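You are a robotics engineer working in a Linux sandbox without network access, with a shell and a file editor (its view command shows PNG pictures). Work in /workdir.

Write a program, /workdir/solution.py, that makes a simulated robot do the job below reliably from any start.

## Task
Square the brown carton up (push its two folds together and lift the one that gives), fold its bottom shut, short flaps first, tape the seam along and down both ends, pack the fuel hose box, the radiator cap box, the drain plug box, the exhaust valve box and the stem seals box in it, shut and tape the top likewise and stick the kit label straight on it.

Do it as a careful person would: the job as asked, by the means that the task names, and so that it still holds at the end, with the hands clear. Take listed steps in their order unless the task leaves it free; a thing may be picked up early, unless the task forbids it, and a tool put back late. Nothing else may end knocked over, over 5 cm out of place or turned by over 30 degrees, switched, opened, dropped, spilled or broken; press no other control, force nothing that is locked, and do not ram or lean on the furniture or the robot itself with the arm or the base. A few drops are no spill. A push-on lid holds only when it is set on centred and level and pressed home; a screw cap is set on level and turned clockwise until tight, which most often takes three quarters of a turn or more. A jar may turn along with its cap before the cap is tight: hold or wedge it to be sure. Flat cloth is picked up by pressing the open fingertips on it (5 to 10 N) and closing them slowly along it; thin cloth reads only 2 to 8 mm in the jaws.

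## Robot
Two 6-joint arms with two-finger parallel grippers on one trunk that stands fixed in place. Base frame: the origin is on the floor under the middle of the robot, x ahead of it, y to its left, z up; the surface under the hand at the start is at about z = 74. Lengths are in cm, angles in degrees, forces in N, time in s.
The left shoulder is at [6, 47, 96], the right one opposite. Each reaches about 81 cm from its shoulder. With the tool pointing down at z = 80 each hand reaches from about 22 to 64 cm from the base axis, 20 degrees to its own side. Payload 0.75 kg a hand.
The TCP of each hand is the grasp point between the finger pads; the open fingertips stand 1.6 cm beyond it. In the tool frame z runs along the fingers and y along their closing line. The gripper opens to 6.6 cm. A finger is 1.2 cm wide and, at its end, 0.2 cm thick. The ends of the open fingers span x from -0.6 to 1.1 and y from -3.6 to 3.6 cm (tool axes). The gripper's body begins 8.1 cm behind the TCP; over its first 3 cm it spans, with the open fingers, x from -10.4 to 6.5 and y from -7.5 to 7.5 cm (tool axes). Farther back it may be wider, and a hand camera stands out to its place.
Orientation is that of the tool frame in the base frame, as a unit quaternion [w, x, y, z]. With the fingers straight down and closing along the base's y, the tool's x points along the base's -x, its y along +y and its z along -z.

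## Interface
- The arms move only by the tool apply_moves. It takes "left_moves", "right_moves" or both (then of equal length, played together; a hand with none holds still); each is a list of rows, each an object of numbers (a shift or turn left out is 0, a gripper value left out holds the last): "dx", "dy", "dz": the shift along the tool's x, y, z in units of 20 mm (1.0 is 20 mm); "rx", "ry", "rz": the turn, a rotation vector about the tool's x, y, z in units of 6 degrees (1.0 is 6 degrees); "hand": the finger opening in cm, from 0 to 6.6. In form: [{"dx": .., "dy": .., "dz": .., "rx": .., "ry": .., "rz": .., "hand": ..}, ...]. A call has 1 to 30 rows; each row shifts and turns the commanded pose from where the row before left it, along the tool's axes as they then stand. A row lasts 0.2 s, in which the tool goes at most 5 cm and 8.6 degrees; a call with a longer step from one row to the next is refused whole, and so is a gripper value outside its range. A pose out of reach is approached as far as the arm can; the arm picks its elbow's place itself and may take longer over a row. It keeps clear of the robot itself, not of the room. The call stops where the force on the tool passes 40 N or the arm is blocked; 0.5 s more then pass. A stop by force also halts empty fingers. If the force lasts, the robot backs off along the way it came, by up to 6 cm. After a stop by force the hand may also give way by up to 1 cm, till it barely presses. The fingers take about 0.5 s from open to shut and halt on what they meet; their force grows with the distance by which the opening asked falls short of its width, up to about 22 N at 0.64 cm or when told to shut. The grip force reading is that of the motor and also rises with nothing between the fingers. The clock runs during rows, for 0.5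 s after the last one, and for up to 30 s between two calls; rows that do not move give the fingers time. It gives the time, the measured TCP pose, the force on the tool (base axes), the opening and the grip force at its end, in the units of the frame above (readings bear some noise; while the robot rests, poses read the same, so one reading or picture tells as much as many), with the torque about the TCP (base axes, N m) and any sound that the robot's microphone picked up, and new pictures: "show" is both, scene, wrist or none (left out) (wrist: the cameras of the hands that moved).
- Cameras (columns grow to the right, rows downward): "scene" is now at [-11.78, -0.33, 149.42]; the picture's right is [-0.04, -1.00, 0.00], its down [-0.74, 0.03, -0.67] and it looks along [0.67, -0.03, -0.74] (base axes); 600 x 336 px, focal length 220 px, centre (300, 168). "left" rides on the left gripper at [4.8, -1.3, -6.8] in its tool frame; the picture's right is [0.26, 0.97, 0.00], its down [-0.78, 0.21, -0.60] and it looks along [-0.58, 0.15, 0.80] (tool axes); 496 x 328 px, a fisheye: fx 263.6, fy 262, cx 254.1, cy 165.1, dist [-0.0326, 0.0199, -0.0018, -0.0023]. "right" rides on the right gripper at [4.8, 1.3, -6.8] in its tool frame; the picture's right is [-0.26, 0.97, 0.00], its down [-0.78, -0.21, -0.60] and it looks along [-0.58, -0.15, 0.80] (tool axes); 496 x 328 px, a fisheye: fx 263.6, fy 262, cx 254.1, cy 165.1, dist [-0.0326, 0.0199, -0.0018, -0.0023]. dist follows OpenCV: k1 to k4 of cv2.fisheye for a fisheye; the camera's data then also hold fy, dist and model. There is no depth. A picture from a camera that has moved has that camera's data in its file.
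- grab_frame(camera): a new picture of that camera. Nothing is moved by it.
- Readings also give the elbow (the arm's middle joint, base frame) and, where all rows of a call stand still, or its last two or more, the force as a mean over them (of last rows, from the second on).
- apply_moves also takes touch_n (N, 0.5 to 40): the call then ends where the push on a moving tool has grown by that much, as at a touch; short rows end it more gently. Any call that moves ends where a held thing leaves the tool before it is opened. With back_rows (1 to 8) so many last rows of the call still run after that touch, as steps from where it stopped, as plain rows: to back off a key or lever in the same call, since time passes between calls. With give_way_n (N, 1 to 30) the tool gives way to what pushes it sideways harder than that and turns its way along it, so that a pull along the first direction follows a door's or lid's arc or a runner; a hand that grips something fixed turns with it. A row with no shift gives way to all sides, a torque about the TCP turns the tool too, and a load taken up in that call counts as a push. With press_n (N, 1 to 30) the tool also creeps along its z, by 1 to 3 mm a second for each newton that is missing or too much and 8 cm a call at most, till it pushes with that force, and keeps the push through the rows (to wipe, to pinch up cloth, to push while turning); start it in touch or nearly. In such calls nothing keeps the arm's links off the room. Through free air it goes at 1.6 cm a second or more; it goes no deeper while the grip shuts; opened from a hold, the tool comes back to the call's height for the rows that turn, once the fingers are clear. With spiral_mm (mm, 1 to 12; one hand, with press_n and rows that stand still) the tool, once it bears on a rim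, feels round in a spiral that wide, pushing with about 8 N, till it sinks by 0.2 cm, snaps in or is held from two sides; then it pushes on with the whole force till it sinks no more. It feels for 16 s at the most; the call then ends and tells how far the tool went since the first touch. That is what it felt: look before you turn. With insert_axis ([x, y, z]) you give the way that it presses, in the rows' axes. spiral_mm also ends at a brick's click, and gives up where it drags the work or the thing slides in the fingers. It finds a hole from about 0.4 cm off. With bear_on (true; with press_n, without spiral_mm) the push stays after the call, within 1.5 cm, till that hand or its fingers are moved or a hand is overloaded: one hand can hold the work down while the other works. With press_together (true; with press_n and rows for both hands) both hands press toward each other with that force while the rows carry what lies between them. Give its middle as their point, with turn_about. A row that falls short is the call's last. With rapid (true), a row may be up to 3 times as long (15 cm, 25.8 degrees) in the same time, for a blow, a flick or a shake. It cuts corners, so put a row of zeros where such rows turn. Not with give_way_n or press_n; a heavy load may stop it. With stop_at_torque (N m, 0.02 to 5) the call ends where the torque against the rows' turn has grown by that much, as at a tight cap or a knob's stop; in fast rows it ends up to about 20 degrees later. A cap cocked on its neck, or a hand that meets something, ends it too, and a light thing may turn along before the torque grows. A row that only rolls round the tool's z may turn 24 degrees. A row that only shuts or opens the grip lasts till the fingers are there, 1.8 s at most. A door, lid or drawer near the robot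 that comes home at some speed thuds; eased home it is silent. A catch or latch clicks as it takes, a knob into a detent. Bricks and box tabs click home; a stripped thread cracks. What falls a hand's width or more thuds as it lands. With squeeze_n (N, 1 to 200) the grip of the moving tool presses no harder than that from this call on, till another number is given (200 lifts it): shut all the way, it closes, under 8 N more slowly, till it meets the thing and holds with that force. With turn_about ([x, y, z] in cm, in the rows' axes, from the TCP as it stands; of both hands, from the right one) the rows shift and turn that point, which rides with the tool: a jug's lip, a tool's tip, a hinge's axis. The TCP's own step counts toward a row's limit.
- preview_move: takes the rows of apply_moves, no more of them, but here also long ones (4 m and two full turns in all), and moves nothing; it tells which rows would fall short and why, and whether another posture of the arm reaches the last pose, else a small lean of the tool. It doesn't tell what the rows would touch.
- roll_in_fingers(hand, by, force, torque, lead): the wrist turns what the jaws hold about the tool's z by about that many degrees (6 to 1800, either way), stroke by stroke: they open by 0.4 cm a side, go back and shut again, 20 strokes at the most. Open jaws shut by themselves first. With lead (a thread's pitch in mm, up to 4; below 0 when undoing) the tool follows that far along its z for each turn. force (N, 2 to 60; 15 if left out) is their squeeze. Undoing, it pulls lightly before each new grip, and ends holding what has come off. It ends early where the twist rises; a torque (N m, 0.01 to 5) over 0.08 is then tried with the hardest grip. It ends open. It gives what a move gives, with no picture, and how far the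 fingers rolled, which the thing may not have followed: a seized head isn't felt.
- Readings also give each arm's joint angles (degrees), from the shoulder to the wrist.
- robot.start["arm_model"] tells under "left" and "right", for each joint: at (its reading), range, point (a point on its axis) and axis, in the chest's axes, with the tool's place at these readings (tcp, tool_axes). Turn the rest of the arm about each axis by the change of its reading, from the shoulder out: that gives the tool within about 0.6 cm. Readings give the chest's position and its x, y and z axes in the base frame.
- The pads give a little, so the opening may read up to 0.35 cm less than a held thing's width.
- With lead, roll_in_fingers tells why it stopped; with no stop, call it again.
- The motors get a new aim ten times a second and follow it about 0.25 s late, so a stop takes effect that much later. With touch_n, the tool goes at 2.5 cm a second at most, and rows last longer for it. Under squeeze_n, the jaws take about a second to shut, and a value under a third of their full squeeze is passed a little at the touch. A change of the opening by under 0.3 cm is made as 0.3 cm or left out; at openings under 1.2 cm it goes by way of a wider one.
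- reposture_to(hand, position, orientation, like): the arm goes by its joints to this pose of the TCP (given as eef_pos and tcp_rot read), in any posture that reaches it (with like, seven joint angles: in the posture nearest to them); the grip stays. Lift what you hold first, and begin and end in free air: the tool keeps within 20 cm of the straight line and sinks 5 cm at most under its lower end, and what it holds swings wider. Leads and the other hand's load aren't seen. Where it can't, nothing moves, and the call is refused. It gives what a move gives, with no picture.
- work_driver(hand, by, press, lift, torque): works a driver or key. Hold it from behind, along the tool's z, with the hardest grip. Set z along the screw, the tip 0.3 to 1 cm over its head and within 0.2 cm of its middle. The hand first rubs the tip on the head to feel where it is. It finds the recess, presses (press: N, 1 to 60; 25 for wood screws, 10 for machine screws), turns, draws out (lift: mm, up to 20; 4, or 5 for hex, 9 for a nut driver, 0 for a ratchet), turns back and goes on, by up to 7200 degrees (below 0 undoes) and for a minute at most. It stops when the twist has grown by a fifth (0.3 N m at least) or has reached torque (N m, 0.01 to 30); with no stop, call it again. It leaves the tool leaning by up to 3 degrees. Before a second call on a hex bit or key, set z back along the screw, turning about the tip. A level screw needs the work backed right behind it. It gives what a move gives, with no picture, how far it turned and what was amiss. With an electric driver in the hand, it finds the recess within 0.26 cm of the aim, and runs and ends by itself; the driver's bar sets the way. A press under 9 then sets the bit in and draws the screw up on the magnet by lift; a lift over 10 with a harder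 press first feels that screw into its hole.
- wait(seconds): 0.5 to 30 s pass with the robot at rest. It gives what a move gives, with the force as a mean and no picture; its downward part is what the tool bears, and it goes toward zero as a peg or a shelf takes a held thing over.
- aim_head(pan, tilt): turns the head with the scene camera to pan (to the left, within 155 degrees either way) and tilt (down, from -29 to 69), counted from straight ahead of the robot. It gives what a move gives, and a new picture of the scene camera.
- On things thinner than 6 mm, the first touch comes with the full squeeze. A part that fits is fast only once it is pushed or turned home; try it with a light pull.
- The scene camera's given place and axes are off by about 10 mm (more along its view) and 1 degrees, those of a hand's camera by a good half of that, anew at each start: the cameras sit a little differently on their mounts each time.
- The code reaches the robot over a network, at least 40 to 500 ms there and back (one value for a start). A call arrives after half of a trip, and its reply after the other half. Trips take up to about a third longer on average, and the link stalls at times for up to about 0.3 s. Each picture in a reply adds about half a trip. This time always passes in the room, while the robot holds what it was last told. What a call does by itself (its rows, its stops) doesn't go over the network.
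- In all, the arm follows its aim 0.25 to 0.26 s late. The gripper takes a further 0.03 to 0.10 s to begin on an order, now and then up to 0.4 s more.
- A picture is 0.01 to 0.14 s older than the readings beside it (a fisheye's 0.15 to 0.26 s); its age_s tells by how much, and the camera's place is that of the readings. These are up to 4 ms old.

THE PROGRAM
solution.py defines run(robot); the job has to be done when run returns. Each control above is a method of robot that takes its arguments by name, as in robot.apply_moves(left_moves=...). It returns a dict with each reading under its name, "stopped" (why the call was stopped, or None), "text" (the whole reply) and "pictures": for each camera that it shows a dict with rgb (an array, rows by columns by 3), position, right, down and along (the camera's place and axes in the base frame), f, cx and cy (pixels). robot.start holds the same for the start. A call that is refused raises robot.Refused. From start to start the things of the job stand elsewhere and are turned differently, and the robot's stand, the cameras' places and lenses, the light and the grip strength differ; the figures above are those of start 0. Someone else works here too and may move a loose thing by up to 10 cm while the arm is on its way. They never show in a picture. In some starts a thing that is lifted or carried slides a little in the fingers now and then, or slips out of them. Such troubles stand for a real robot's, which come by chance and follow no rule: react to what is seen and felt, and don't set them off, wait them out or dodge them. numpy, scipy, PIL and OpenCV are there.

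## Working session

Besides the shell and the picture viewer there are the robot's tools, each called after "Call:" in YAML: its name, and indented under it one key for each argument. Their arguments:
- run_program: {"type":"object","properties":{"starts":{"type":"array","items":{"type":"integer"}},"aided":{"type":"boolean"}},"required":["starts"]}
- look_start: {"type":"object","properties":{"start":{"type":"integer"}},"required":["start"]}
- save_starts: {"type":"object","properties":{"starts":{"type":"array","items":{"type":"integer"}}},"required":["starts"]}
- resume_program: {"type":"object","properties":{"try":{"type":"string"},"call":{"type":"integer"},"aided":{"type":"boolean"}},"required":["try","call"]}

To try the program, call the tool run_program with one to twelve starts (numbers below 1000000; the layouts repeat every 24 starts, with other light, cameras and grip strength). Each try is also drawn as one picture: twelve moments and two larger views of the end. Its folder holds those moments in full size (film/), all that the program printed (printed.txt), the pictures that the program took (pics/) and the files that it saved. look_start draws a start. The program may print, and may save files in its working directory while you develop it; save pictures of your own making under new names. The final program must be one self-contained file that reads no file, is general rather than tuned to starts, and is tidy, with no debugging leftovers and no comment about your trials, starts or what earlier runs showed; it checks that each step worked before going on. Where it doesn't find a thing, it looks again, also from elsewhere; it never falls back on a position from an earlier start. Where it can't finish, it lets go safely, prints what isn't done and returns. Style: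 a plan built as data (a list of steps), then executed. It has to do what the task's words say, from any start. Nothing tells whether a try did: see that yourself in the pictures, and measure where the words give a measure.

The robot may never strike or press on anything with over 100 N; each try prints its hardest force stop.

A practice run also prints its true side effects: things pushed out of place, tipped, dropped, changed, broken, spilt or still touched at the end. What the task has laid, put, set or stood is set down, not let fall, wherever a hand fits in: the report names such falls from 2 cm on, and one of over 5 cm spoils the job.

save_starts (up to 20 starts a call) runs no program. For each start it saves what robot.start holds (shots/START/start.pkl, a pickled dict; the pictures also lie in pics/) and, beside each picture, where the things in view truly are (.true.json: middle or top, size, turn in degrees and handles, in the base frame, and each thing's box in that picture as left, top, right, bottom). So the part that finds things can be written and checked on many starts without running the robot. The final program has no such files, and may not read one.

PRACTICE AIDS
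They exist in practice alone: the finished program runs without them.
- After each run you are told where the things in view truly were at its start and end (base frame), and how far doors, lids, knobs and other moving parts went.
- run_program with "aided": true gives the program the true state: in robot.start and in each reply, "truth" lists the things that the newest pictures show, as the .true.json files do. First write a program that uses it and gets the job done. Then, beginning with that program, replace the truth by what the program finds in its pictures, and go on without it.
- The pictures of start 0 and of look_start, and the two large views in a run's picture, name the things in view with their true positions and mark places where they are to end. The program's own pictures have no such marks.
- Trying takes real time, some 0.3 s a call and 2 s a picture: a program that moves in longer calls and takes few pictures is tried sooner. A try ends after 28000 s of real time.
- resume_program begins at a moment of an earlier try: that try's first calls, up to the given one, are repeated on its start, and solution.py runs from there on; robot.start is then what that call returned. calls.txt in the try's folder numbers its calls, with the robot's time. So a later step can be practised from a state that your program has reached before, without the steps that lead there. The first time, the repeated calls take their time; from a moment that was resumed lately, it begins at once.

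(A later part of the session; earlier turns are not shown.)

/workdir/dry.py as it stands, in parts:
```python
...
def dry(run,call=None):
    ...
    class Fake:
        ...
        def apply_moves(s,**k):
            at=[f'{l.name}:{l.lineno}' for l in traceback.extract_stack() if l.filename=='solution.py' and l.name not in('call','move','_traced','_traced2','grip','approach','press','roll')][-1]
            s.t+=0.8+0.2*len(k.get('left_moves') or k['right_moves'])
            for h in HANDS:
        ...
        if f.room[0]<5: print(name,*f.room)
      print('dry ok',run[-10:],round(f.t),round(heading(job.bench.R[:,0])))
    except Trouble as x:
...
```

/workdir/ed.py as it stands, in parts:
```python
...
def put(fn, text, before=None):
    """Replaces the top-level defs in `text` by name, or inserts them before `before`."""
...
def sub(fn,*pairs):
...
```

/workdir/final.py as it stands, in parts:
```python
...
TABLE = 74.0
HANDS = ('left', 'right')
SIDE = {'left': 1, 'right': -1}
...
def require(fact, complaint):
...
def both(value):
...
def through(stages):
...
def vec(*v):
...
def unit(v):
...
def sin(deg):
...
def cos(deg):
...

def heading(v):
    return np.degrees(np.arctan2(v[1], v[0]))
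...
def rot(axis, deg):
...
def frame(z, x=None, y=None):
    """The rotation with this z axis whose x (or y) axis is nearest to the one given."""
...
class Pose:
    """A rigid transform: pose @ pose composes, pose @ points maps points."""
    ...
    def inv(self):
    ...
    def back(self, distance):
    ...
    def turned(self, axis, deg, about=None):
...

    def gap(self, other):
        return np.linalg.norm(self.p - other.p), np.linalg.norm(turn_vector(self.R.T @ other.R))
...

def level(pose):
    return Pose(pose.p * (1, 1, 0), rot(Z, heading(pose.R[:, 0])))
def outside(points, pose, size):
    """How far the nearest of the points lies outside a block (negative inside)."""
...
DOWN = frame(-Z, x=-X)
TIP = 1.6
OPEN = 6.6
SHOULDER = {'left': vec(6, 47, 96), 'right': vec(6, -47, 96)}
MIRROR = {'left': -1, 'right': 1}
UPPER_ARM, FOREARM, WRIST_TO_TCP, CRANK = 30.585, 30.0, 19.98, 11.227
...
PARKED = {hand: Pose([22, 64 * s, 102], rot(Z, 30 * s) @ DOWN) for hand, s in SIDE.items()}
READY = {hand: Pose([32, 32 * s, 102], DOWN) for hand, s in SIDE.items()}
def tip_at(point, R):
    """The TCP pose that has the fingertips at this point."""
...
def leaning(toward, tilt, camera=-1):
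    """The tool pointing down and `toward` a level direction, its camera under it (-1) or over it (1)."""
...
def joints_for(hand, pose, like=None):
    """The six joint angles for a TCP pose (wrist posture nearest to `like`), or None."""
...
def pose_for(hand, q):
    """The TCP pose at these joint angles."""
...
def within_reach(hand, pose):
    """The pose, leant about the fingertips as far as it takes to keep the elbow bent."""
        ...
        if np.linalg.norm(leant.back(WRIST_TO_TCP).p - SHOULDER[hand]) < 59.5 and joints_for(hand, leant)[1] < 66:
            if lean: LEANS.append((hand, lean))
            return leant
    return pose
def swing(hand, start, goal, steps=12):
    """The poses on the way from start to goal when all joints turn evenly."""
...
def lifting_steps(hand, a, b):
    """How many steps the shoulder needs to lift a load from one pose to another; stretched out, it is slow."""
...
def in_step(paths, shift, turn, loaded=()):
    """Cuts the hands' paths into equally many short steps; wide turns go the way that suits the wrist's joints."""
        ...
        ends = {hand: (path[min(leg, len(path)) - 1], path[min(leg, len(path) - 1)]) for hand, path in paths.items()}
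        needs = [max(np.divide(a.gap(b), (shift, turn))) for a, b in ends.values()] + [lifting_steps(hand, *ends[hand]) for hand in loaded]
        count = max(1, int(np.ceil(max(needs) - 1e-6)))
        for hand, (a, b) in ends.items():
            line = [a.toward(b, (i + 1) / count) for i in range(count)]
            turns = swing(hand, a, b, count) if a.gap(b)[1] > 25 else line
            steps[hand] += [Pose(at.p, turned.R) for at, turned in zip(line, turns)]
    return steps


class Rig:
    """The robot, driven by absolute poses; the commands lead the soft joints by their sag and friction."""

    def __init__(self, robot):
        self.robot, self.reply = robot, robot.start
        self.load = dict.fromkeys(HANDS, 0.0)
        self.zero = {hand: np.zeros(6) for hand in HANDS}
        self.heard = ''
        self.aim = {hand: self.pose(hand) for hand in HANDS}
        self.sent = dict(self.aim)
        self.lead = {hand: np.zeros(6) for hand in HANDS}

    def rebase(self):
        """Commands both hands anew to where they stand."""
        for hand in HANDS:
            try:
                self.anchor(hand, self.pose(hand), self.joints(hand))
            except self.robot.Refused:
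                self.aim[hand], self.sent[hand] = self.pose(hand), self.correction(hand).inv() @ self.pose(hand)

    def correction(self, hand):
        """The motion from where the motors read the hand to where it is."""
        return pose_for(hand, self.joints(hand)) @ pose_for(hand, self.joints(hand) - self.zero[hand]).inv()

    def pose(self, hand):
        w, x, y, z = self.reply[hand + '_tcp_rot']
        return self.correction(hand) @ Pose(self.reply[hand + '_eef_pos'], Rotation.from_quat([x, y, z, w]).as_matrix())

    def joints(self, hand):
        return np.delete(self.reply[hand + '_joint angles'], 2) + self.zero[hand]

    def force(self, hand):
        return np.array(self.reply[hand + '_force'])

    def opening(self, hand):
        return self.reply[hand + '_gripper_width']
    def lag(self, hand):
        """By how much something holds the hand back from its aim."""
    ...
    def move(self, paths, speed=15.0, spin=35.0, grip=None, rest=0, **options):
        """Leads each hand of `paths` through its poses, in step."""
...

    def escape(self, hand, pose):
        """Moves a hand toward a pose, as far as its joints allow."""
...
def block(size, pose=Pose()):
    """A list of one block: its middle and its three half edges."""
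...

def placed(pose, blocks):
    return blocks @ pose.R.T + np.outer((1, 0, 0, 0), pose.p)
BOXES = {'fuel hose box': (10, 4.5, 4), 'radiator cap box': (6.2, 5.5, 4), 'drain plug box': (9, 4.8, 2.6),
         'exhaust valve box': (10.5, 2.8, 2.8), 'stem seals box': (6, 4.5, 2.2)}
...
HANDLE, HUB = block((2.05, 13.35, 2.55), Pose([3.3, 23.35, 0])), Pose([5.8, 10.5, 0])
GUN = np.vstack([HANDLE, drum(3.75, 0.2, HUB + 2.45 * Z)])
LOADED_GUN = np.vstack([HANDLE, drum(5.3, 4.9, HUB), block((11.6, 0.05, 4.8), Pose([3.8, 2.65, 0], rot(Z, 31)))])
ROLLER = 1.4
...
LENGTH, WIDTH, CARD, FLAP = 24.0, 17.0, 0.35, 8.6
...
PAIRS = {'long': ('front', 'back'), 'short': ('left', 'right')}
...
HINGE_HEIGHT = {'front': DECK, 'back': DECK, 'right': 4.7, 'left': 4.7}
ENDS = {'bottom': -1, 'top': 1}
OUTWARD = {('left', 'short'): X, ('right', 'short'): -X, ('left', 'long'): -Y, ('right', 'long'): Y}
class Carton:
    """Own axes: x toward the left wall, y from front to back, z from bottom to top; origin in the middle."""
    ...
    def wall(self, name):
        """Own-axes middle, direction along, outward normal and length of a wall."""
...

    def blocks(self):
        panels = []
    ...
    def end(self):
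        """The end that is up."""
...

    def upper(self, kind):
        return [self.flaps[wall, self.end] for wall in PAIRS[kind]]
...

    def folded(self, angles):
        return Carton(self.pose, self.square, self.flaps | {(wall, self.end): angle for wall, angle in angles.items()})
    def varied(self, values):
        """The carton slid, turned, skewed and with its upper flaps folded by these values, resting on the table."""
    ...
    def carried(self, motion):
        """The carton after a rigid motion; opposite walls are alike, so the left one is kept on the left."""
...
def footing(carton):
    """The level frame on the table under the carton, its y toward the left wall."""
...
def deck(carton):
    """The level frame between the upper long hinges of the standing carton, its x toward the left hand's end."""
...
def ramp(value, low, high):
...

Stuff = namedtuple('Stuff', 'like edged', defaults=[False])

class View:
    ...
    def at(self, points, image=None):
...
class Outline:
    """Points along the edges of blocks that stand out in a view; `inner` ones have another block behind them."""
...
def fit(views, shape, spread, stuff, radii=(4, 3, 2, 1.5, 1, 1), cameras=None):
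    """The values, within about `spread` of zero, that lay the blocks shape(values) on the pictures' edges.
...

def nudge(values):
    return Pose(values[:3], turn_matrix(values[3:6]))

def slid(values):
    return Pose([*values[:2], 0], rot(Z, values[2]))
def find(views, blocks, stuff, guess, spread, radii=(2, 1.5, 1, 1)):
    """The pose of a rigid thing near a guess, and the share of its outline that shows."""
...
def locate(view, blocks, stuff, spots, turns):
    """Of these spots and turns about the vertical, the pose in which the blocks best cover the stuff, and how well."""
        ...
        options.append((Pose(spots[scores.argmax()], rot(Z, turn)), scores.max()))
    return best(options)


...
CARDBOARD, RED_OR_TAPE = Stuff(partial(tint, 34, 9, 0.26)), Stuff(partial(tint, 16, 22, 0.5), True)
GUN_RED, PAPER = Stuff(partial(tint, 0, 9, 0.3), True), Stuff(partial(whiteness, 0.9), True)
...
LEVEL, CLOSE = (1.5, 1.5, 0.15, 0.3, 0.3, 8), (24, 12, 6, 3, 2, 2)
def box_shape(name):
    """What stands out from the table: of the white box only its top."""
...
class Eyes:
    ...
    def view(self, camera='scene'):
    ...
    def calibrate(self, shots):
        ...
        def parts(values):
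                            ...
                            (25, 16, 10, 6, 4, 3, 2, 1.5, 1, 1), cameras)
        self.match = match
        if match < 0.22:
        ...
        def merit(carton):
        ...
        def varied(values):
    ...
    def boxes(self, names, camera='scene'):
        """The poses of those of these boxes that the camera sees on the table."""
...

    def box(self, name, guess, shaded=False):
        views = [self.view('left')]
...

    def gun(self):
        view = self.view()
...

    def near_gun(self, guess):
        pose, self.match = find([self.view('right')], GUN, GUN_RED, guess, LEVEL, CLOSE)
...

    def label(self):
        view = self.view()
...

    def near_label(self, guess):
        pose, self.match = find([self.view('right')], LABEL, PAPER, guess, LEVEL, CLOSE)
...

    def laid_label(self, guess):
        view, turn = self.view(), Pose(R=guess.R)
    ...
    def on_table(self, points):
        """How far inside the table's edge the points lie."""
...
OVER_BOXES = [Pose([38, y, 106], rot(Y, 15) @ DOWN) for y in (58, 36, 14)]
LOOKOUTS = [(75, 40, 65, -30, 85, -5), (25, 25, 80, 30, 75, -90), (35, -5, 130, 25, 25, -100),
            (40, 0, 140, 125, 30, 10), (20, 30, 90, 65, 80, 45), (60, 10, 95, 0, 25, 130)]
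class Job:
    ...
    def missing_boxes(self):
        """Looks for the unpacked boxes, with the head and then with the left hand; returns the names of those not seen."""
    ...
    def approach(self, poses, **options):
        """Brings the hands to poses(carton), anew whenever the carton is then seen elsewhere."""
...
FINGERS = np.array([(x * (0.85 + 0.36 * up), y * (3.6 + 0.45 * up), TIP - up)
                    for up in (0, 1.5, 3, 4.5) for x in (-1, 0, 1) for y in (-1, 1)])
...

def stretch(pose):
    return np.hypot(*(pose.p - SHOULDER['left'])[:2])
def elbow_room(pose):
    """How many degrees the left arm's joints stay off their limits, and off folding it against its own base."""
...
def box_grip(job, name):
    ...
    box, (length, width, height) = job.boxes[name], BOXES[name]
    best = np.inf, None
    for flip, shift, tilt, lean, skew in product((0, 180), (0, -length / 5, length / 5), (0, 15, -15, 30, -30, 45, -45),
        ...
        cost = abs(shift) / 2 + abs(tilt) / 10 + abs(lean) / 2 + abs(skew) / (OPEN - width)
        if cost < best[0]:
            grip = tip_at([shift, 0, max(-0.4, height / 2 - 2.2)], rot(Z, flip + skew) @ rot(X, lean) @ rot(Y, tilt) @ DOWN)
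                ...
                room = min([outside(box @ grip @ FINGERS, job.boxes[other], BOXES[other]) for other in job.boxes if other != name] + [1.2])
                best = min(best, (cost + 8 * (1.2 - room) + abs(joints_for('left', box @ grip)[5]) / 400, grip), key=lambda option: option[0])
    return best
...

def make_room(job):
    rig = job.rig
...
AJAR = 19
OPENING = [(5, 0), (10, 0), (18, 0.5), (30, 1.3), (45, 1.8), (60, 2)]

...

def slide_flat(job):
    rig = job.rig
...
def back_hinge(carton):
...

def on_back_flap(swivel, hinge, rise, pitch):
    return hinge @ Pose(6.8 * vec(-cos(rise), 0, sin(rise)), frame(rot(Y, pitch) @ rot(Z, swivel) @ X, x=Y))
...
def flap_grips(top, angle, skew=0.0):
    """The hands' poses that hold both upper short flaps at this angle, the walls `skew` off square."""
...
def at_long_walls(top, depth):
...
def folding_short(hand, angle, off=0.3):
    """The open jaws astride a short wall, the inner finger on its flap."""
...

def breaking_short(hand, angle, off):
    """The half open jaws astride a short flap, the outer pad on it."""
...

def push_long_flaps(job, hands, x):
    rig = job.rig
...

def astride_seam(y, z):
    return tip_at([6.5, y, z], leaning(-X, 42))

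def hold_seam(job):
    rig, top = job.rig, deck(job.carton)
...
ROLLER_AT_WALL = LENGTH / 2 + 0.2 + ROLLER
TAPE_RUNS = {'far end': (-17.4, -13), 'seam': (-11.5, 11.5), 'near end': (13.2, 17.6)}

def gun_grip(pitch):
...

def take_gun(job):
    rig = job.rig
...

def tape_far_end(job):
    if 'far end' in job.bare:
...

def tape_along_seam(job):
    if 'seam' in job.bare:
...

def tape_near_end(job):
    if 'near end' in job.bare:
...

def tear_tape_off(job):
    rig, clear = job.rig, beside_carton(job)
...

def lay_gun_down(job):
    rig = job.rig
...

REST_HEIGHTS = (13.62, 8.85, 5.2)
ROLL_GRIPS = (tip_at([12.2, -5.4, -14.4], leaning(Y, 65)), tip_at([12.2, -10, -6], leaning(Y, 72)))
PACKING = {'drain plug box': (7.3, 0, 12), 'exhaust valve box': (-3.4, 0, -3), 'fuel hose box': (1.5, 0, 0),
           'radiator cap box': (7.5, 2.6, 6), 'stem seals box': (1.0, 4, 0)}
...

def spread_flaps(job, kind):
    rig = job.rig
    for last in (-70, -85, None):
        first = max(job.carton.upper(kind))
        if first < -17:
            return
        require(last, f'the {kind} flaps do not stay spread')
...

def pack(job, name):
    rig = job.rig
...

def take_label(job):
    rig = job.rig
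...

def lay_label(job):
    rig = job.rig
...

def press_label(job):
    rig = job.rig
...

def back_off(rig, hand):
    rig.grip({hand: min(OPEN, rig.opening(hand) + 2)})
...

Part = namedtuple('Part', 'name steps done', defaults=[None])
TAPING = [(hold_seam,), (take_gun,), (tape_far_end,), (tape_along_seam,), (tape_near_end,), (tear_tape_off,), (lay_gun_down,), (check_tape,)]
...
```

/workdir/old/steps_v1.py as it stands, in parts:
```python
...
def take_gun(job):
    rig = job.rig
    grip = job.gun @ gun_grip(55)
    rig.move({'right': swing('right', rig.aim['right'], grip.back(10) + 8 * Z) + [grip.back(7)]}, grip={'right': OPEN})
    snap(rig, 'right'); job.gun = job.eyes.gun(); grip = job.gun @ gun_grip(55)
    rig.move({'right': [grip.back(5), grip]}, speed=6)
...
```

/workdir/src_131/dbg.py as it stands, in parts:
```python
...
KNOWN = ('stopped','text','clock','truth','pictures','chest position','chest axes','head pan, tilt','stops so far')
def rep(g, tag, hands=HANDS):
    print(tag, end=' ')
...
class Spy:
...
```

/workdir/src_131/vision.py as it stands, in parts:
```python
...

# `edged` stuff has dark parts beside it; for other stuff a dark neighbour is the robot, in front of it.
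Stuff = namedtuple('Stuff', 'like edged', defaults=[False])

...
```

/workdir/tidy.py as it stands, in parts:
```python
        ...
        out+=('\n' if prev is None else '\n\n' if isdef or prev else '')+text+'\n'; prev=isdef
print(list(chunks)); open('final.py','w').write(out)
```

```bash
cd /workdir && cat > tidy2.py <<'EOF'
import re
L=open('final.py').read().split('\n')
EDITS=r'''
@245
        needs = [max(np.divide(a.gap(b), (shift, turn))) for a, b in ends.values()]
        needs += [lifting_steps(hand, *ends[hand]) for hand in loaded]
@320
        paths = {hand: [self.aim[hand]] + [within_reach(hand, pose) for pose in np.atleast_1d(path)]
                 for hand, path in paths.items()}
@323-324
        commands = in_step({hand: [self.sent[hand]] + lead + lead[-1:] * rest for hand, lead in leads.items()},
                           *LONGEST_ROW, [hand for hand in paths if self.load[hand]])
@332
            moves = {hand + '_moves': rows[hand][first:first + 30] for hand in rows}
            self.reply = self.robot.apply_moves(**moves, **options)
@337
                short = max(self.aim[hand].gap(path[-1])[0] for hand, path in paths.items())
                return require(short < 2.5, 'a pose is out of reach')
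@341
                gaps = [[sum(pose.gap(commands[hand][row - 1])) for pose in leads[hand]] for hand in paths]
                done = np.sum(gaps, axis=0).argmin()
@349
                remaining = {hand: track[done:] for hand, track in tracks.items()}
                return self.move(remaining, speed=speed, spin=spin, grip=grip, rest=rest, **options)
@373-374
            here, deeper = poses(depth), poses(depth + 1)
            self.move(here, speed=4)
            held = np.mean([self.lag(hand) @ (here[hand].p - deeper[hand].p) for hand in here])
@405
    size = 2 * radius, radius * 0.39, height
    return np.vstack([block(size, pose @ Pose(R=rot(Z, turn))) for turn in np.arange(0, 180, 22.5)])
@449
        up = Z * ENDS[end]
        return middle + up * HINGE_HEIGHT[name], along, up * cos(angle) - out * sin(angle), length - 0.45
@495
        flaps = {(opposite[wall], end): angle for (wall, end), angle in self.flaps.items()}
        return Carton(pose @ Pose(R=rot(Z, 180)), self.square, flaps)
@500
    middle = 0, WIDTH / 2 * (1 - cos(square)), WIDTH / 2 * sin(square) + CARD
    return Carton(ground @ Pose(middle, frame(X, x=Y)), square)
@590
                rows += [(n, axis + 1, 1, *([(2 * i + 1) / count - 1, a, b] * 2)[3 - axis:6 - axis])
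                         for i in range(count)]
@621
        within, beyond = like[:, :-8], like[:, 8:]
        clear = np.where(self.inner[:, None], 0.6 * within * beyond, np.clip(within - beyond, 0, 1))
@648
        outlines = {n: Outline(view, shape(values)) for n, view in enumerate(views)}
        outlines = {n: outline for n, outline in outlines.items() if len(outline.pixels)}
@694-695
        rims = spots[:, None] + points
        scores = sum(view.at(rims - gap * out, like) - view.at(rims + gap * out, like) for gap in (1, 3)).mean(1) / 2
@704-706
BOX_STUFF = {'fuel hose box': Stuff(partial(tint, 125, 40, 0.18)),
             'radiator cap box': Stuff(partial(tint, 213, 15, 0.3)),
             'drain plug box': Stuff(partial(tint, 47, 5, 0.4)),
             'stem seals box': Stuff(partial(tint, 3, 8, 0.3)),
             'exhaust valve box': Stuff(partial(whiteness, 1.1))}
@720
    own, coloured = np.minimum(BOX_STUFF[name].like(rgb), 1), ramp(np.abs(rgb - 1).max(-1), 0.1, 0.25)
    return 0.4 * own + 0.6 * coloured * (1 - foreign)
@757-758
            shifts = [Pose() if q is None else pose_for(name, q + zero[name]) @ pose_for(name, q).inv()
                      for name, q, _ in shots]
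            return [shift @ pose @ mount[name] for (name, _, _), shift, pose in zip(shots, shifts, read)]
@760-762
        values, match = fit([view for _, _, view in shots], lambda values: placed(parts(values)[0], flat), spread,
                            CARDBOARD, (25, 16, 10, 6, 4, 3, 2, 1.5, 1, 1), cameras)
@777-778
            surprises = [[5 * (rank > 0) + max(0, abs(angle - guess.flaps[flap]) - 12)
                          for flap, angle in carton.flaps.items()] for rank, guess in enumerate(guesses)]
@782
            skew = 0.1 if carton.square < 10 else 4 if carton.square > 80 else 10
            spread = [2, 2, 5, skew] + 4 * [8 if carton.stands else 1]
@790-791
                blocks = placed(here.inv(), guess.blocks())
                there, _ = locate(view, blocks, CARDBOARD, spots, range(-turn, turn + 1, 10))
                options += [(carton, merit(carton) - 3 * (rank > 0))
                            for carton in map(refined, (guess, guess.carried(there @ here.inv())))]
@799-800
        return carton if merit(carton) > -40 else None
@806
        radii = 6, 4, 3, 2, 1.5, 1, 1
        return varied(fit([self.view()], lambda values: varied(values).blocks(), (2, 2, 5), CARDBOARD, radii)[0])
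@819-822
            peaks = colour - np.maximum(0.04, 0.65 * cv2.dilate(colour, np.ones((21, 21))))
            guess, _ = locate(view, block(size), stuff, middles[view.at(middles, peaks) > 0], range(0, 180, 10))
            pose, match = find([view], block(size), stuff, guess, LEVEL)
@831
        pose, match = best(find(views, box_shape(name), BOX_STUFF[name], guess.turned(Z, turn), LEVEL, CLOSE)
                           for turn in (0, 30, -30, 90))
@856-858
        jaws, _ = best(find(views, placed(hold.inv(), GUN), GUN_RED, hand @ Pose(R=rot(Y, droop)),
                            (1, 0.3, 1, 2, 8, 2), CLOSE) for droop in (0, 15, -15))
        hub, _ = find(views[1:], placed(HUB.inv(), LOADED_GUN), RED_OR_TAPE, jaws @ hold.inv() @ HUB,
                      (0.8, 0.8, 4, 14, 4, 4), (4, 3, 3, 2, 2, 1.5, 1))
@878
        """The share of a stretch of the seam that is under tape; beyond the deck's ends it runs down the walls."""
@929
        """Looks for the unpacked boxes, with the head and then with the left hand; names those not seen."""
@1022
    return np.array([(x * length / 2, y * width / 2, 1 - height / 2)
                     for x in np.linspace(-1, 1, 5) for y in (-1, 0, 1)])
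@1043
            R = rot(Z, flip + skew) @ rot(X, lean) @ rot(Y, tilt) @ DOWN
            grip = tip_at([shift, 0, max(-0.4, height / 2 - 2.2)], R)
@1045-1046
                room = min([outside(box @ grip @ FINGERS, *other) for other in other_boxes(job, name)] + [1.2])
                cost += 8 * (1.2 - room) + abs(joints_for('left', box @ grip)[5]) / 400
                best = min(best, (cost, grip), key=lambda option: option[0])
@1075
    others = other_boxes(job, name) + [(footing(job.carton), (28, 41, 8))]
@1082
    away = unit((box.p - SHOULDER['left']) * (1, 1, 0))
    finger = tip_at(BOXES[name][2] / 2 * Z - BOXES[name][1] / 6 * unit(way), leaning(away, 25))
@1129-1131
            if (edge[:, 1].min() > border and job.eyes.on_table(edge).min() > 1.5 + BOXES[name][2]
                    and all(outside(edge, *other) > apart for other in other_boxes(job, name))
                    and stretch(spot) < 56 and elbow_room(spot @ grip) > 15):
@1159
    """Both hands' fingertips this far over the flat carton."""
    return {hand: ground @ tip_at([0, 14 * s, height + 1.35 - 0.15 * s], leaning(-s * Y, 18))
            for hand, s in SIDE.items()}
@1167
        handy = abs(here.p[0] - job.site.p[0]) < 4 and here.p[1] < 18 and here.gap(job.site)[1] < 12
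        if job.carton.stands or job.carton.square > AJAR and handy:
@1180
    under = np.interp(angle, (0, 30, 60, 80), (0, 0.15, 1.15, 1.65))
    return tip_at(-under * Z, leaning(Y, np.interp(angle, (60, 95), (tilt, 48))))
@1224
        stages = [hands(angle, push - 3.5, nearer) for angle in back] + [hands(back[-1], -3, nearer)]
        rig.move(through(stages), speed=10)
@1246-1247

    def over_flap(carton):
        return {'left': swing('left', rig.aim['left'], grip(back_hinge(carton), 0, 38) + vec(-2.4, 0, 8))}
    carton = job.approach(over_flap, grip={'left': OPEN})
@1254-1255
    stages = (39, 22.5, 30), (40, 24, 60), (42, 21.5, 82), (42, 18.8, 90)
    rig.move({'left': [grip(Pose([x, y, TABLE + z]), rise, rise) for x, z, rise in stages]}, speed=8, spin=25)
@1276
        skew = carton.pose.R[2, 2] * (90 - carton.square)
        poses = flap_grips(deck(carton), min(-8, np.mean(carton.upper('short'))), skew)
@1307
    """Both hands' fingertips pushed this far into the long walls."""
    return {hand: top @ tip_at(OUTWARD[hand, 'long'] * (WIDTH / 2 + CARD - depth) - 2.5 * Z, folding_long(hand, 50).R)
            for hand in HANDS}
@1318
        beside = at_long_walls(deck(job.carton), -5)
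        rig.move({hand: swing(hand, rig.aim[hand], beside[hand] + 12 * Z) for hand in HANDS}, grip=both(OPEN))
@1352-1356

    def hands(top, angle, off=0):
        return {hand: top @ breaking_short(hand, angle, off) for hand in HANDS}
    top = deck(job.approach(lambda carton: hands(deck(carton) + 5 * Z, first, 1.8), grip=both(4.5)))
    job.outcomes = [job.carton.folded(both(54))]
    rig.move(through([hands(top, first, 1.8)] + [hands(top, angle) for angle in np.linspace(first, 100, 8)]), speed=8)
    rig.move(through([hands(top, 70, 1), hands(top, 40, 3)]))
@1374-1376
    angles = np.linspace(first, 105, 8)
    rig.move({hand: [top @ folding_short(hand, angle) for angle in angles] for hand in HANDS}, speed=8)
    rig.move({hand: [top @ folding_short(hand, 125), top @ creasing_short(hand)] for hand in creasing}, speed=6)
@1379
    rig.move({hand: [top @ folding_short(hand, *at) for at in [(90, 2), (60, 2), (30, 2), (0, 5)]] for hand in HANDS})
@1384
    """The fingertips this far off the outer face of a long flap."""
    tilt, roll, radius = (np.interp(angle, (-30, 10, 50), stages)
                          for stages in ((46, 42, 42), (32, 24, 18), (7, 6.6, 6)))
@1397
    angles = np.linspace(first, 90, 8)
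    rig.move({hand: [top @ folding_long(hand, angle) for angle in angles] for hand in hands}, speed=8)
@1426
    off_flap = [top @ folding_long('left', angle, 2) for angle in (90, 65, 40)]
    rig.move({'left': off_flap + [top @ astride_seam(-2.5, 8)]}, grip={'left': OPEN})
@1473
                at_carton = rolling(deck(job.carton), (-18, 0, 4), -10) @ job.hold
                return rig.move({'right': swing('right', rig.aim['right'], at_carton)}, spin=25)
@1489
    """Where the roller is that presses on the face through a point; the touch tells its distance from the head."""
@1499
    way = [rolling(deck(job.carton), (x, 0, z), lean) @ job.hold for x, z, lean in stages]
    job.rig.move({'right': way}, speed=7, spin=25)
@1527
        depth += inward @ (top.inv() @ first.p)
        return {'right': rolling(top, point - drift + inward * depth, lean) @ job.hold}
@1569
        lead = 0.8 if job.carton.end == 'bottom' else 0
        stroke(job, [(x, 0, ROLLER) for x in (-11, -3, 3, 11)], -Z, 8, 1.4, lead)
@1613
        enough = dict.fromkeys(shares, 0.8 if job.tapings < 2 else 0.5) | {'seam': 0.8}
        job.bare = {name for name in shares if shares[name] < enough[name]}
@1678-1682
        top = deck(job.approach(lambda carton: hands(deck(carton) + 7 * Z, first, 2.5), grip=both(OPEN)))
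        job.outcomes = [job.carton.folded(dict.fromkeys(PAIRS[kind], -29))]
        stages = [hands(top, first, 2.5)] + [hands(top, angle) for angle in np.linspace(first, last, 4)]
        rig.move(through(stages), speed=8)
        rig.move(through([hands(top, -30, 2), hands(top + 7 * Z, -10, 2), READY]))
@1715-1716
    if name in job.boxes and (name in job.missing_boxes()
                              or outside([job.boxes[name].p], top, (LENGTH, WIDTH, 30)) < 0):
        over = top @ Pose([2, 4, 15], rot(Z, -90) @ DOWN)
        rig.move({'left': [READY['left'], *swing('left', READY['left'], over)]}, rest=2)
@1844-1853
TAPING = [(hold_seam,), (take_gun,), (tape_far_end,), (tape_along_seam,), (tape_near_end,), (tear_tape_off,),
          (lay_gun_down,), (check_tape,)]
PLAN = [
    Part('look over the table', [(survey,)]),
    Part('make room for the carton', [(make_room,)]),
    Part('square the carton up', [(slide_flat,), (break_open,), (stand_up,), (true_up,)]),
    Part('shut and tape its bottom', [(turn_for_taping,), (true_up,), (break_short_creases,),
                                      (fold_short_flaps, HANDS), (push_long_flaps, HANDS, 0), *TAPING], is_taped),
    Part('turn it over', [(roll_over, 0), (roll_over, 1), (spread_flaps, 'long'), (spread_flaps, 'short')]),
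    *[Part(f'pack the {name}', [(pack, name)], partial(is_packed, name)) for name in PACKING],
    Part('shut and tape its top', [(turn_for_taping,), (fold_short_flaps, ['right']), (fold_long_top_flaps,),
                                   *TAPING], is_taped),
    Part('lay the label on it', [(take_label,), (lay_label,)]),
    Part('press the label on', [(press_label,)]),
]
'''
E=[]
for m in re.finditer(r'^@(\d+)(?:-(\d+))?\n(.*?)(?=^@\d|\Z)',EDITS,re.M|re.S):
    E.append((int(m[1]),int(m[2] or m[1]),m[3].rstrip('\n').split('\n')))
for a,b,t in sorted(E,reverse=True): L[a-1:b]=t
open('final.py','w').write('\n'.join(L))
from ed import *
F='/workdir/final.py'
sub(F,"            if lean: LEANS.append((hand, lean))\n","", " {q}')","')", 'self.match','match',
"""    def force(self, hand):
        return np.array(self.reply[hand + '_force'])

""","", "OPEN = 6.6\n","OPEN = 6.6\nLONGEST_ROW = 4.8, 8.3\n",
"Stuff = namedtuple","# `edged` stuff has dark parts beside it; for other stuff a dark neighbour is the robot, in front of it.\nStuff = namedtuple",
"""def spread_flaps(job, kind):
    rig = job.rig
""","""def spread_flaps(job, kind):
    rig = job.rig

    def hands(top, angle, off=0):
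        return {hand: top @ spreading(hand, kind, angle, off) for hand in HANDS}
""","    best = np.inf, None","    handiest = np.inf, None","cost < best[0]","cost < handiest[0]","best = min(best,","handiest = min(handiest,","    return best\n","    return handiest\n")
put(F,'''
def other_boxes(job, name):
    return [(pose, BOXES[other]) for other, pose in job.boxes.items() if other != name]
''','def stretch')
put(F,'''
def creasing_short(hand):
    """The jaws around a short wall and its flap, which hangs down inside."""
    return tip_at([SIDE[hand] * (LENGTH / 2 - 0.7), SIDE[hand], -4.2], folding_short(hand, 125).R)
''','def breaking_short')
EOF
python3 tidy.py && python3 tidy2.py; awk 'length>120 {print NR": "$0}' final.py; grep -c "swing(\('left'\|'right'\|hand\), rig.aim" final.py; grep -n "swing(" final.py | cut -c1-130
python3 - <<'EOF'
import ast
t=ast.parse(open('/workdir/final.py').read())
print([n.name for n in ast.walk(t) if isinstance(n,(ast.FunctionDef,ast.ClassDef)) and not ast.get_docstring(n) and n.col_offset<=4])
EOF
```

```text
[]
17
206:def swing(hand, start, goal, steps=12):
250:            turns = swing(hand, a, b, count) if a.gap(b)[1] > 25 else line
366:            return self.move({hand: swing(hand, self.aim[hand], pose)}, spin=25)
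956:                rig.move({'left': swing('left', rig.aim['left'], pose)}, rest=2)
959:            rig.move({'left': swing('left', rig.aim['left'], PARKED['left'])})
1002:            rig.move({hand: swing(hand, rig.aim[hand], pose_for(hand, q))}, speed=22, spin=40, rest=2)
1004:        rig.move({hand: swing(hand, rig.aim[hand], READY[hand]) + [PARKED[hand]]}, speed=22, spin=40)
1078:    rig.move({'left': [above] + swing('left', above, PARKED['left'])}, speed=22, grip={'left': OPEN})
1089:    rig.move({'left': swing('left', rig.aim['left'], pose @ Pose([3, 0, -6]) + 3 * Z)}, grip={'left': OPEN})
1142:    rig.move({'left': swing('left', rig.aim['left'], at + 8 * Z) + [at + 3 * Z]})
1280:        return {'left': swing('left', rig.aim['left'], grip(back_hinge(carton), 0, 38) + vec(-2.4, 0, 8))}
1356:        rig.move({hand: swing(hand, rig.aim[hand], beside[hand] + 12 * Z) for hand in HANDS}, grip=both(OPEN))
1510:        rig.move({'right': swing('right', rig.aim['right'], (job.gun @ gun_grip(55)).back(10) + 8 * Z)
1523:                return rig.move({'right': swing('right', rig.aim['right'], at_carton)}, spin=25)
1525:        rig.move({'right': swing('right', rig.aim['right'] + 5 * Z, PARKED['right'])}, grip={'right': OPEN})
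1648:    rig.move({'right': swing('right', rig.aim['right'], grip + 20 * Z) + [grip + 8 * Z]}, speed=12, spin=25)
1652:    rig.move({'right': [grip.back(8)] + swing('right', grip.back(10) + 8 * Z, PARKED['right'])})
1662:        rig.move({'right': swing('right', rig.aim['right'], top @ Pose([-21, 9, 6], rot(Z, -30) @ DOWN))}, rest=2)
1664:        rig.move({'right': swing('right', rig.aim['right'], READY['right'])})
1694:    rig.move({'left': swing('left', rig.aim['left'], deck(job.carton) @ (grip + vec(0, -14, 14)))}, grip={'left': 4})
1755:    rig.move({'left': swing('left', rig.aim['left'], over)})
1765:    rig.move({'left': swing('left', over, READY['left'])})
1775:        rig.move({'left': [READY['left'], *swing('left', READY['left'], over)]}, rest=2)
1778:        rig.move({'left': swing('left', rig.aim['left'], READY['left'])})
['require', 'both', 'through', 'vec', 'unit', 'sin', 'cos', 'heading', 'wrap', 'rot', 'turn_vector', 'turn_matrix', 'near', 'level', 'placed', 'ramp', 'whiteness', 'darkness', 'nudge', 'slid', 'grid', 'other_boxes', 'stretch', 'park_left_hand', 'look_for_boxes', 'set_box_down', 'make_room', 'slide_flat', 'back_hinge', 'on_back_flap', 'holds_card', 'let_go', 'stay_folded', 'push_long_flaps', 'astride_seam', 'hold_seam', 'holds_gun', 'take_gun', 'tape_far_end', 'tape_along_seam', 'tape_near_end', 'tear_tape_off', 'lay_gun_down', 'check_tape', 'spread_flaps', 'pack', 'take_label', 'lay_label', 'press_label', 'back_off', 'run', '__init__', '__matmul__', '__add__', 'inv', 'back', 'turned', 'toward', 'gap', '__init__', 'pose', 'joints', 'opening', '_row', 'grip', '__init__', 'blocks', 'stands', 'upper', 'folded', '__init__', 'colours', 'at', '__init__', 'points', '__init__', 'view', 'box', 'gun', 'near_gun', 'label', 'near_label', 'laid_label', '__init__',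 'turn_head', 'search', 'see_boxes', 'see_gun', 'see_label', 'ease', 'over_flap', 'grips', 'hands', 'gun', 'miss', 'hands']
```

```bash
cd /workdir && cat > tidy3.py <<'EOF'
import re
from ed import *
F='/workdir/final.py'
sub(F,'''    def escape(self''','''    def swing_to(self, hand, goal, *further, **options):
        """Brings a hand to a goal with all its joints turning evenly, and straight on through further poses."""
        self.move({hand: swing(hand, self.aim[hand], goal) + list(further)}, **options)

    def escape(self''',
"self.move({hand: swing(hand, self.aim[hand], pose)}, spin=25)","self.swing_to(hand, pose, spin=25)",
"rig.move({hand: swing(hand, rig.aim[hand], READY[hand]) + [PARKED[hand]]}, speed","rig.swing_to(hand, READY[hand], PARKED[hand], speed",
"rig.move({'left': swing('left', rig.aim['left'], at + 8 * Z) + [at + 3 * Z]})","rig.swing_to('left', at + 8 * Z, at + 3 * Z)",
"""        rig.move({'right': swing('right', rig.aim['right'], (job.gun @ gun_grip(55)).back(10) + 8 * Z)
                  + [(job.gun @ gun_grip(55)).back(7)]}, grip={'right': OPEN})
""","""        grip = job.gun @ gun_grip(55)
        rig.swing_to('right', grip.back(10) + 8 * Z, grip.back(7), grip={'right': OPEN})
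""","rig.move({'right': swing('right', rig.aim['right'], grip + 20 * Z) + [grip + 8 * Z]}, speed","rig.swing_to('right', grip + 20 * Z, grip + 8 * Z, speed")
s=open(F).read()
s,n=re.subn(r"rig\.move\(\{('\w+'|hand): swing\(\1, rig\.aim\[\1\], ([^{}]*)\)\}",r"rig.swing_to(\1, \2",s); print(n)
DOC={'through(stages)':"Turns a list of poses by hand into a path for each hand.",
'heading(v)':"The angle of a vector about the vertical.",
'level(pose)':"The pose's place and heading on the floor.",
'placed(pose, blocks)':"The blocks, moved by a pose.",
'nudge(values)':"The motion by three shifts and three turns.",
'slid(values)':"The level motion by two shifts and a turn.",
'stretch(pose)':"How far out from the left shoulder a pose lies.",
'make_room(job)':"Moves the boxes that are in the carton's way, far off or hard to grip to free places.",
'slide_flat(job)':"Slides the flat carton under both hands to where it is to be opened.",
'back_hinge(carton)':"A level frame on the hinge of the lying carton's upper bottom flap.",
'on_back_flap(swivel, hinge, rise, pitch)':"The left hand holding that flap, raised by an angle.",
'push_long_flaps(job, hands, x)':"Folds down the long flap on the side of each of these hands, and keeps it pressed.",
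'astride_seam(y, z)':"The left hand with a finger on either side of the seam.",
'hold_seam(job)':"Holds both long flaps down with the left hand, which frees the right one.",
'take_gun(job)':"Picks the tape gun up by its handle and brings it, upright, to the carton's far end.",
'tape_far_end(job)':"Rolls the tape up the far wall.",
'tape_along_seam(job)':"Rolls the tape along the seam, toward the robot.",
'tape_near_end(job)':"Rolls the tape down the near wall and draws the gun away from it.",
'tear_tape_off(job)':"Takes the gun clear of the carton and lets go of the flaps.",
'lay_gun_down(job)':"Lays the tape gun back where it was found.",
'spread_flaps(job, kind)':"Bends the long or the short top flaps outward, to make way for the boxes.",
'pack(job, name)':"Sets a box down at its place in the carton.",
'take_label(job)':"Pinches the label's free end and peels it off its feeder.",
'lay_label(job)':"Lines the label up over the carton; the left hand then tacks it on and the right one lets go.",
'press_label(job)':"Presses the label on in its middle and at both ends.",
'back_off(rig, hand)':"Opens a hand a little and draws it back and up.",
'gap(self, other)':"The distance and the angle to another pose.",
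'blocks(self)':"The walls and flaps, where they are.",
'upper(self, kind)':"By how much the two upper long or short flaps are folded in.",
'folded(self, angles)':"The carton with these of its upper flaps at these angles.",
'box(self, name, guess, shaded=False)':"The pose of a box near a guess, by the left hand's camera.",
'gun(self)':"The pose of the lying tape gun.",
'near_gun(self, guess)':"The same, by the right hand's camera.",
'label(self)':"The pose of the label on its feeder.",
'near_label(self, guess)':"The same, by the right hand's camera.",
'laid_label(self, guess)':"The pose of the label on the carton or just over it."}
for k,d in DOC.items():
    s,n=re.subn(r'^( *)def '+re.escape(k)+':\n',lambda m:m[0]+m[1]+'    """'+d+'"""\n',s,flags=re.M); assert n==1,k
open(F,'w').write(s)
sub(F,"PACKING = {","# Per box, in the order of packing: its place along the carton, the height it stands on and its lean on the way in.\nPACKING = {",
"OPENING = [","# The stages of raising the right fold: its angle, and by how much the push is eased.\nOPENING = [",
"LOOKOUTS = [","# Joint angles at which a hand's camera sees the flat carton.\nLOOKOUTS = [",
"TAPE_RUNS = {","# The stretches of the seam that must be under tape, measured along it from its middle.\nTAPE_RUNS = {",
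"REST_HEIGHTS = (","# The height of the carton's middle over the table before, between and after its two quarter turns.\nREST_HEIGHTS = (",
"Part = namedtuple","# A step is an action and its arguments; done(job) tells after a trouble whether the part is done all the same.\nPart = namedtuple")
EOF
python3 tidy3.py; awk 'length>120 {print NR": "$0}' final.py
sed -i "s/^            s.t+=0.8+/            s.sum=getattr(s,'sum',0)+sum(abs(v)*(1+i%7) for h in HANDS for i,r in enumerate(k.get(h+'_moves',[])) for v in r.values())\n&/; s/round(f.t),round/round(f.t),round(f.sum,3),round/" dry.py
sed -i "s/^def rep(g, tag/Rig.force = lambda s, hand: np.array(s.reply[hand + '_force'])\n&/" src/dbg.py
./b.sh; ./dry.py 131 | grep -i dry
cat > b.sh <<'EOF'
#!/bin/bash
# the debug build; `cp final.py solution.py` is the clean one
cd /workdir; cat final.py src/eyes_true.py src/dbg.py src/x.py > solution.py; python3 -c "import ast;ast.parse(open('/workdir/solution.py').read())"
EOF
./b.sh; ./dry.py 131 | grep -i dry; cat rec.py; ls -la runs/131_start2056 | head -20
```

```text
10
from t import *
picklable()
def recs(run): 
    return [r for d in sorted(glob.glob(f'/workdir/runs/{run}*')) for f in sorted(glob.glob(d+'/rec*.pkl')) for r in [dict(e, run=d[14:]) for e in states(f)]]
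def sheet(ims, cols, fn='/workdir/v/a.png'):
    h,w=ims[0].shape[:2]; W=np.zeros((h*((len(ims)+cols-1)//cols), w*cols,3),np.uint8)
    for i,im in enumerate(ims): W[i//cols*h:(i//cols+1)*h, i%cols*w:(i%cols+1)*w]=im if im.ndim==3 else im[...,None]
    cv2.imwrite(fn,W[:,:,::-1])
def given(p): return Pose(p['position'], frame(p['along'], x=p['right']))
def draw(view, blocks, stuff=None, s=2, im=None, col=(0,255,255)):
    if im is None: im=cv2.resize(np.clip(view.rgb*150,0,255).astype(np.uint8),None,fx=s,fy=s,interpolation=cv2.INTER_CUBIC)
    o=Outline(view, blocks); ok=np.ones(len(o.pixels),bool)
    if stuff and len(ok): off,cl=o.edges(stuff,1); ok=(abs(off)<1.2)&(cl>0.2)
    for p,k in zip(o.pixels,ok):
        u,v=((p+.5)*s).astype(int)
        if 0<=u<im.shape[1]-1 and 0<=v<im.shape[0]-1: im[v:v+2,u:u+2]=col if k else (255,0,0)
    return im
class Replay:
    """Eyes on recorded pictures."""
    def __init__(s): s.robot=s; s.zero={h:np.zeros(6) for h in HANDS}; s.eyes=RealEyes(s)
    def use(s,r): s.r=r; s.reply=r['reply']; return s.eyes
    def grab_frame(s,camera): return {'pictures':s.r['pics']}
    correction,joints,pose,opening=Rig.correction,Rig.joints,Rig.pose,Rig.opening
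def old_replay(run):
    R=[r for r in recs(run) if r['run']==run]; g=Replay(); e=g.eyes
    fn=f'v/cal_{run}.pkl'
    if not os.path.exists(fn):
        sid={'081_start6':'082_start6','081_start2':'082_start2'}.get(run); p=[r for r in R if r['kind']=='survey'][0]; c=true_carton(p['truth'])
        if sid:
            Q=[r for r in recs(sid) if r['run']==sid]; p=Q[0]['pics']['scene']
            e.calibrate([('scene',None,View(p,given(p)))]+[(h,np.delete(r['reply'][h+'_joint angles'],2),View(r['pics'][h],given(r['pics'][h]))) for r in Q[1::3] for h in [r['arg'][0]]])
        else:
            v=g.use(p).view(); rgb=v.at(grid((30,60),(-35,50),TABLE,2)); e.grey['scene']=np.median(rgb[np.ptp(rgb,axis=1)<.17*rgb.max(1)],0); v=e.view(); P=v.pose
            e.mount['scene']=nudge(fit([v],lambda x:c.blocks(),[1,1,1.5,1,1,1],CARDBOARD,(8,5,3,2,1,1),lambda x:[P@nudge(x)])[0]); e.grey['left']=e.grey['right']=vec(135,135,135)
        pickle.dump((e.grey,e.mount,g.zero),open(fn,'wb'))
    e.grey,e.mount,g.zero=pickle.load(open(fn,'rb')); return g,R
def crop(im,uv,w,h):
    u,v=np.clip(np.array(uv,int)-(w//2,h//2),0,(im.shape[1]-w,im.shape[0]-h)); return im[v:v+h,u:u+w]
def replay(run):
    R=[r for r in recs(run) if r['run']==run]; g=Replay(); e=g.eyes
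    cal=[r for r in R if r['kind']=='calibrate'] or [next(states(sorted(f for f in glob.glob(f'/workdir/runs/*_{run.split("_")[1]}/rec*.pkl') if f[14:]<run and next(states(f))['kind']=='calibrate')[-1]))]
    _,e.grey,e.mount,g.zero,e.table=cal[-1]['args']; return g,R
def names(*a): return sorted(os.path.basename(d) for x in a for d in glob.glob(f'/workdir/runs/{x}'+('' if 'start' in x else '*')))
total 99012
drwxr-xr-x   4 agent agent     4096 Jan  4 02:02 .
drwxr-xr-x 202 agent agent     4096 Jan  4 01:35 ..
-rw-r--r--   1 agent agent    14357 Jan  1  1970 calls.txt
drwxr-xr-x   2 agent agent     4096 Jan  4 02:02 film
-rw-r--r--   1 agent agent  1304057 Jan  1  1970 film.png
drwxr-xr-x   2 agent agent    20480 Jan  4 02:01 pics
-rw-r--r--   1 agent agent     8713 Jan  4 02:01 printed.txt
-rw-r--r--   1 agent agent 22399711 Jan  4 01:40 rec0.pkl
-rw-r--r--   1 agent agent 31056512 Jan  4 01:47 rec1.pkl
-rw-r--r--   1 agent agent 16560741 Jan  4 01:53 rec2.pkl
-rw-r--r--   1 agent agent 28122889 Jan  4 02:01 rec3.pkl
-rw-r--r--   1 agent agent  1221721 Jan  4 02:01 rec4.pkl
-rw-r--r--   1 agent agent   102704 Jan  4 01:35 solution.py
-rw-r--r--   1 agent agent   513592 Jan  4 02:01 state3.pklTraceback (most recent call last):
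  File "/workdir/./dry.py", line 60, in <module>
    for run in sorted(glob.glob(f'/workdir/runs/{sys.argv[1]}'+('' if 'start' in sys.argv[1] else '*'))): dry(run,*map(int,sys.argv[2:]))
                                                                                                          ~~~^^^^^^^^^^^^^^^^^^^^^^^^^^^^
  File "/workdir/./dry.py", line 54, in dry
    with contextlib.redirect_stdout(io.StringIO()): action(job,*args)
                                                    ~~~~~~^^^^^^^^^^^
  File "solution.py", line 1163, in make_room
    grip = take_box(job, name)
  File "solution.py", line 1080, in take_box
    elif hover(job, name, job.boxes[name] @ grip):
         ~~~~~^^^^^^^^^^^^^^^^^^^^^^^^^^^^^^^^^^^
  File "solution.py", line 1106, in hover
    rig.move({'left': swing('left', rig.aim['left'], pose @ Pose([3, 0, -6]) + 3 * Z)}, grip={'left': OPEN})
    ~~~~~~~~^^^^^^^^^^^^^^^^^^^^^^^^^^^^^^^^^^^^^^^^^^^^^^^^^^^^^^^^^^^^^^^^^^^^^^^^^^^^^^^^^^^^^^^^^^^^^^^^
  File "solution.py", line 2059, in _traced
    try: return _traced2(s, paths, **k)
                ~~~~~~~~^^^^^^^^^^^^^^^
  File "solution.py", line 2083, in _traced2
    if not who or k.get('rest'): return _move(s, paths, **k)
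                                        ~~~~~^^^^^^^^^^^^^^^
  File "solution.py", line 301, in move
    self.reply = self.robot.apply_moves(**{hand + '_moves': rows[hand][first:first + 30] for hand in rows}, **options)
                 ~~~~~~~~~~~~~~~~~~~~~~^^^^^^^^^^^^^^^^^^^^^^^^^^^^^^^^^^^^^^^^^^^^^^^^^^^^^^^^^^^^^^^^^^^^^^^^^^^^^^^
  File "solution.py", line 1942, in call
    was = s.last; r = f(**kw); s.n += 1
                      ~^^^^^^
  File "/workdir/./dry.py", line 23, in apply_moves
    s.sum=getattr(s,'sum',0)+sum(abs(v)*(1+i%7) for h in HANDS for i,r in enumerate(k.get(h+'_moves',[])) for v in r.values())
          ~~~~~~~~~~~~~~~~~~^~~~~~~~~~~~~~~~~~~~~~~~~~~~~~~~~~~~~~~~~~~~~~~~~~~~~~~~~~~~~~~~~~~~~~~~~~~~~~~~~~~~~~~~~~~~~~~~~~
TypeError: unsupported operand type(s) for +: 'function' and 'float'
Traceback (most recent call last):
  File "/workdir/./dry.py", line 60, in <module>
    for run in sorted(glob.glob(f'/workdir/runs/{sys.argv[1]}'+('' if 'start' in sys.argv[1] else '*'))): dry(run,*map(int,sys.argv[2:]))
                                                                                                          ~~~^^^^^^^^^^^^^^^^^^^^^^^^^^^^
  File "/workdir/./dry.py", line 54, in dry
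    with contextlib.redirect_stdout(io.StringIO()): action(job,*args)
                                                    ~~~~~~^^^^^^^^^^^
  File "solution.py", line 1196, in make_room
    grip = take_box(job, name)
  File "solution.py", line 1147, in take_box
    elif hover(job, name, job.boxes[name] @ grip):
         ~~~~~^^^^^^^^^^^^^^^^^^^^^^^^^^^^^^^^^^^
  File "solution.py", line 1111, in hover
    rig.swing_to('left', pose @ Pose([3, 0, -6]) + 3 * Z, grip={'left': OPEN})
    ~~~~~~~~~~~~^^^^^^^^^^^^^^^^^^^^^^^^^^^^^^^^^^^^^^^^^^^^^^^^^^^^^^^^^^^^^^
  File "solution.py", line 360, in swing_to
    self.move({hand: swing(hand, self.aim[hand], goal) + list(further)}, **options)
    ~~~~~~~~~^^^^^^^^^^^^^^^^^^^^^^^^^^^^^^^^^^^^^^^^^^^^^^^^^^^^^^^^^^^^^^^^^^^^^^
  File "solution.py", line 2186, in _traced
    try: return _traced2(s, paths, **k)
                ~~~~~~~~^^^^^^^^^^^^^^^
  File "solution.py", line 2210, in _traced2
    if not who or k.get('rest'): return _move(s, paths, **k)
                                        ~~~~~^^^^^^^^^^^^^^^
  File "solution.py", line 336, in move
    self.reply = self.robot.apply_moves(**moves, **options)
                 ~~~~~~~~~~~~~~~~~~~~~~^^^^^^^^^^^^^^^^^^^^
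  File "solution.py", line 2069, in call
    was = s.last; r = f(**kw); s.n += 1
                      ~^^^^^^
  File "/workdir/./dry.py", line 23, in apply_moves
    s.sum=getattr(s,'sum',0)+sum(abs(v)*(1+i%7) for h in HANDS for i,r in enumerate(k.get(h+'_moves',[])) for v in r.values())
          ~~~~~~~~~~~~~~~~~~^~~~~~~~~~~~~~~~~~~~~~~~~~~~~~~~~~~~~~~~~~~~~~~~~~~~~~~~~~~~~~~~~~~~~~~~~~~~~~~~~~~~~~~~~~~~~~~~~~
TypeError: unsupported operand type(s) for +: 'function' and 'float'
```

```bash
cd /workdir && sed -i "s/getattr(s,'sum',0)/vars(s).get('sum',0)/" dry.py && cp runs/131_start2056/solution.py solution.py && ./dry.py 131 2>&1 | grep -i "dry\|Error" | cut -c1-200; ./b.sh; ./dry.py 131 2>&1 | grep -i "dry\|Error" | cut -c1-200
cat > treg.py <<'EOF'
# the eyes on recorded pictures: differences from the recorded results
from rec import *
def flat(x):
    if isinstance(x,dict): return np.hstack([flat(v) for v in x.values()]+[0])
    if hasattr(x,'flaps'): return np.r_[flat(x.pose),x.square,list(x.flaps.values())]
    if hasattr(x,'R'): return np.r_[x.p,x.R.ravel()]
    return np.array([float(x or 0)])
for run in names(*sys.argv[1:]):
    g,R=replay(run); worst={}
    for r in R:
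        e=g.use(r)
        if r['kind']=='calibrate':
            h=Replay(); res=h.eyes.calibrate([(n,q,View(p,P)) for n,q,p,P in r['args'][0]])
        else: res=getattr(e,r['kind'])(*r['args'])
        a,b=flat(res),flat(r['res']); worst[r['kind']]=max(worst.get(r['kind'],0),abs(a-b).max() if len(a)==len(b) else 99)
    print(run,{k:round(float(v),4) for k,v in worst.items()})
EOF
python3 treg.py 131_start2030 2>&1 | tail -3
```

```text
dry ok _start2027 1028 39216.873 149
dry ok _start2030 1042 37502.126 140
dry ok _start2056 1099 40819.169 149
dry ok _start2063 1104 41110.566 140
dry ok _start2027 1028 39216.873 149
dry ok _start2030 1042 37502.126 140
dry ok _start2056 1099 40819.169 149
dry ok _start2063 1104 41110.566 140
131_start2030 {'calibrate': 0.0, 'carton': 0.0, 'boxes': 0.0, 'gun': 0.0, 'label': 0.0, 'box': 0.0, 'near_gun': 0.0, 'held_gun': 0.0, 'slid_carton': 0.0, 'taped': 0.0, 'near_label': 0.0, 'laid_label': 0.0}
```

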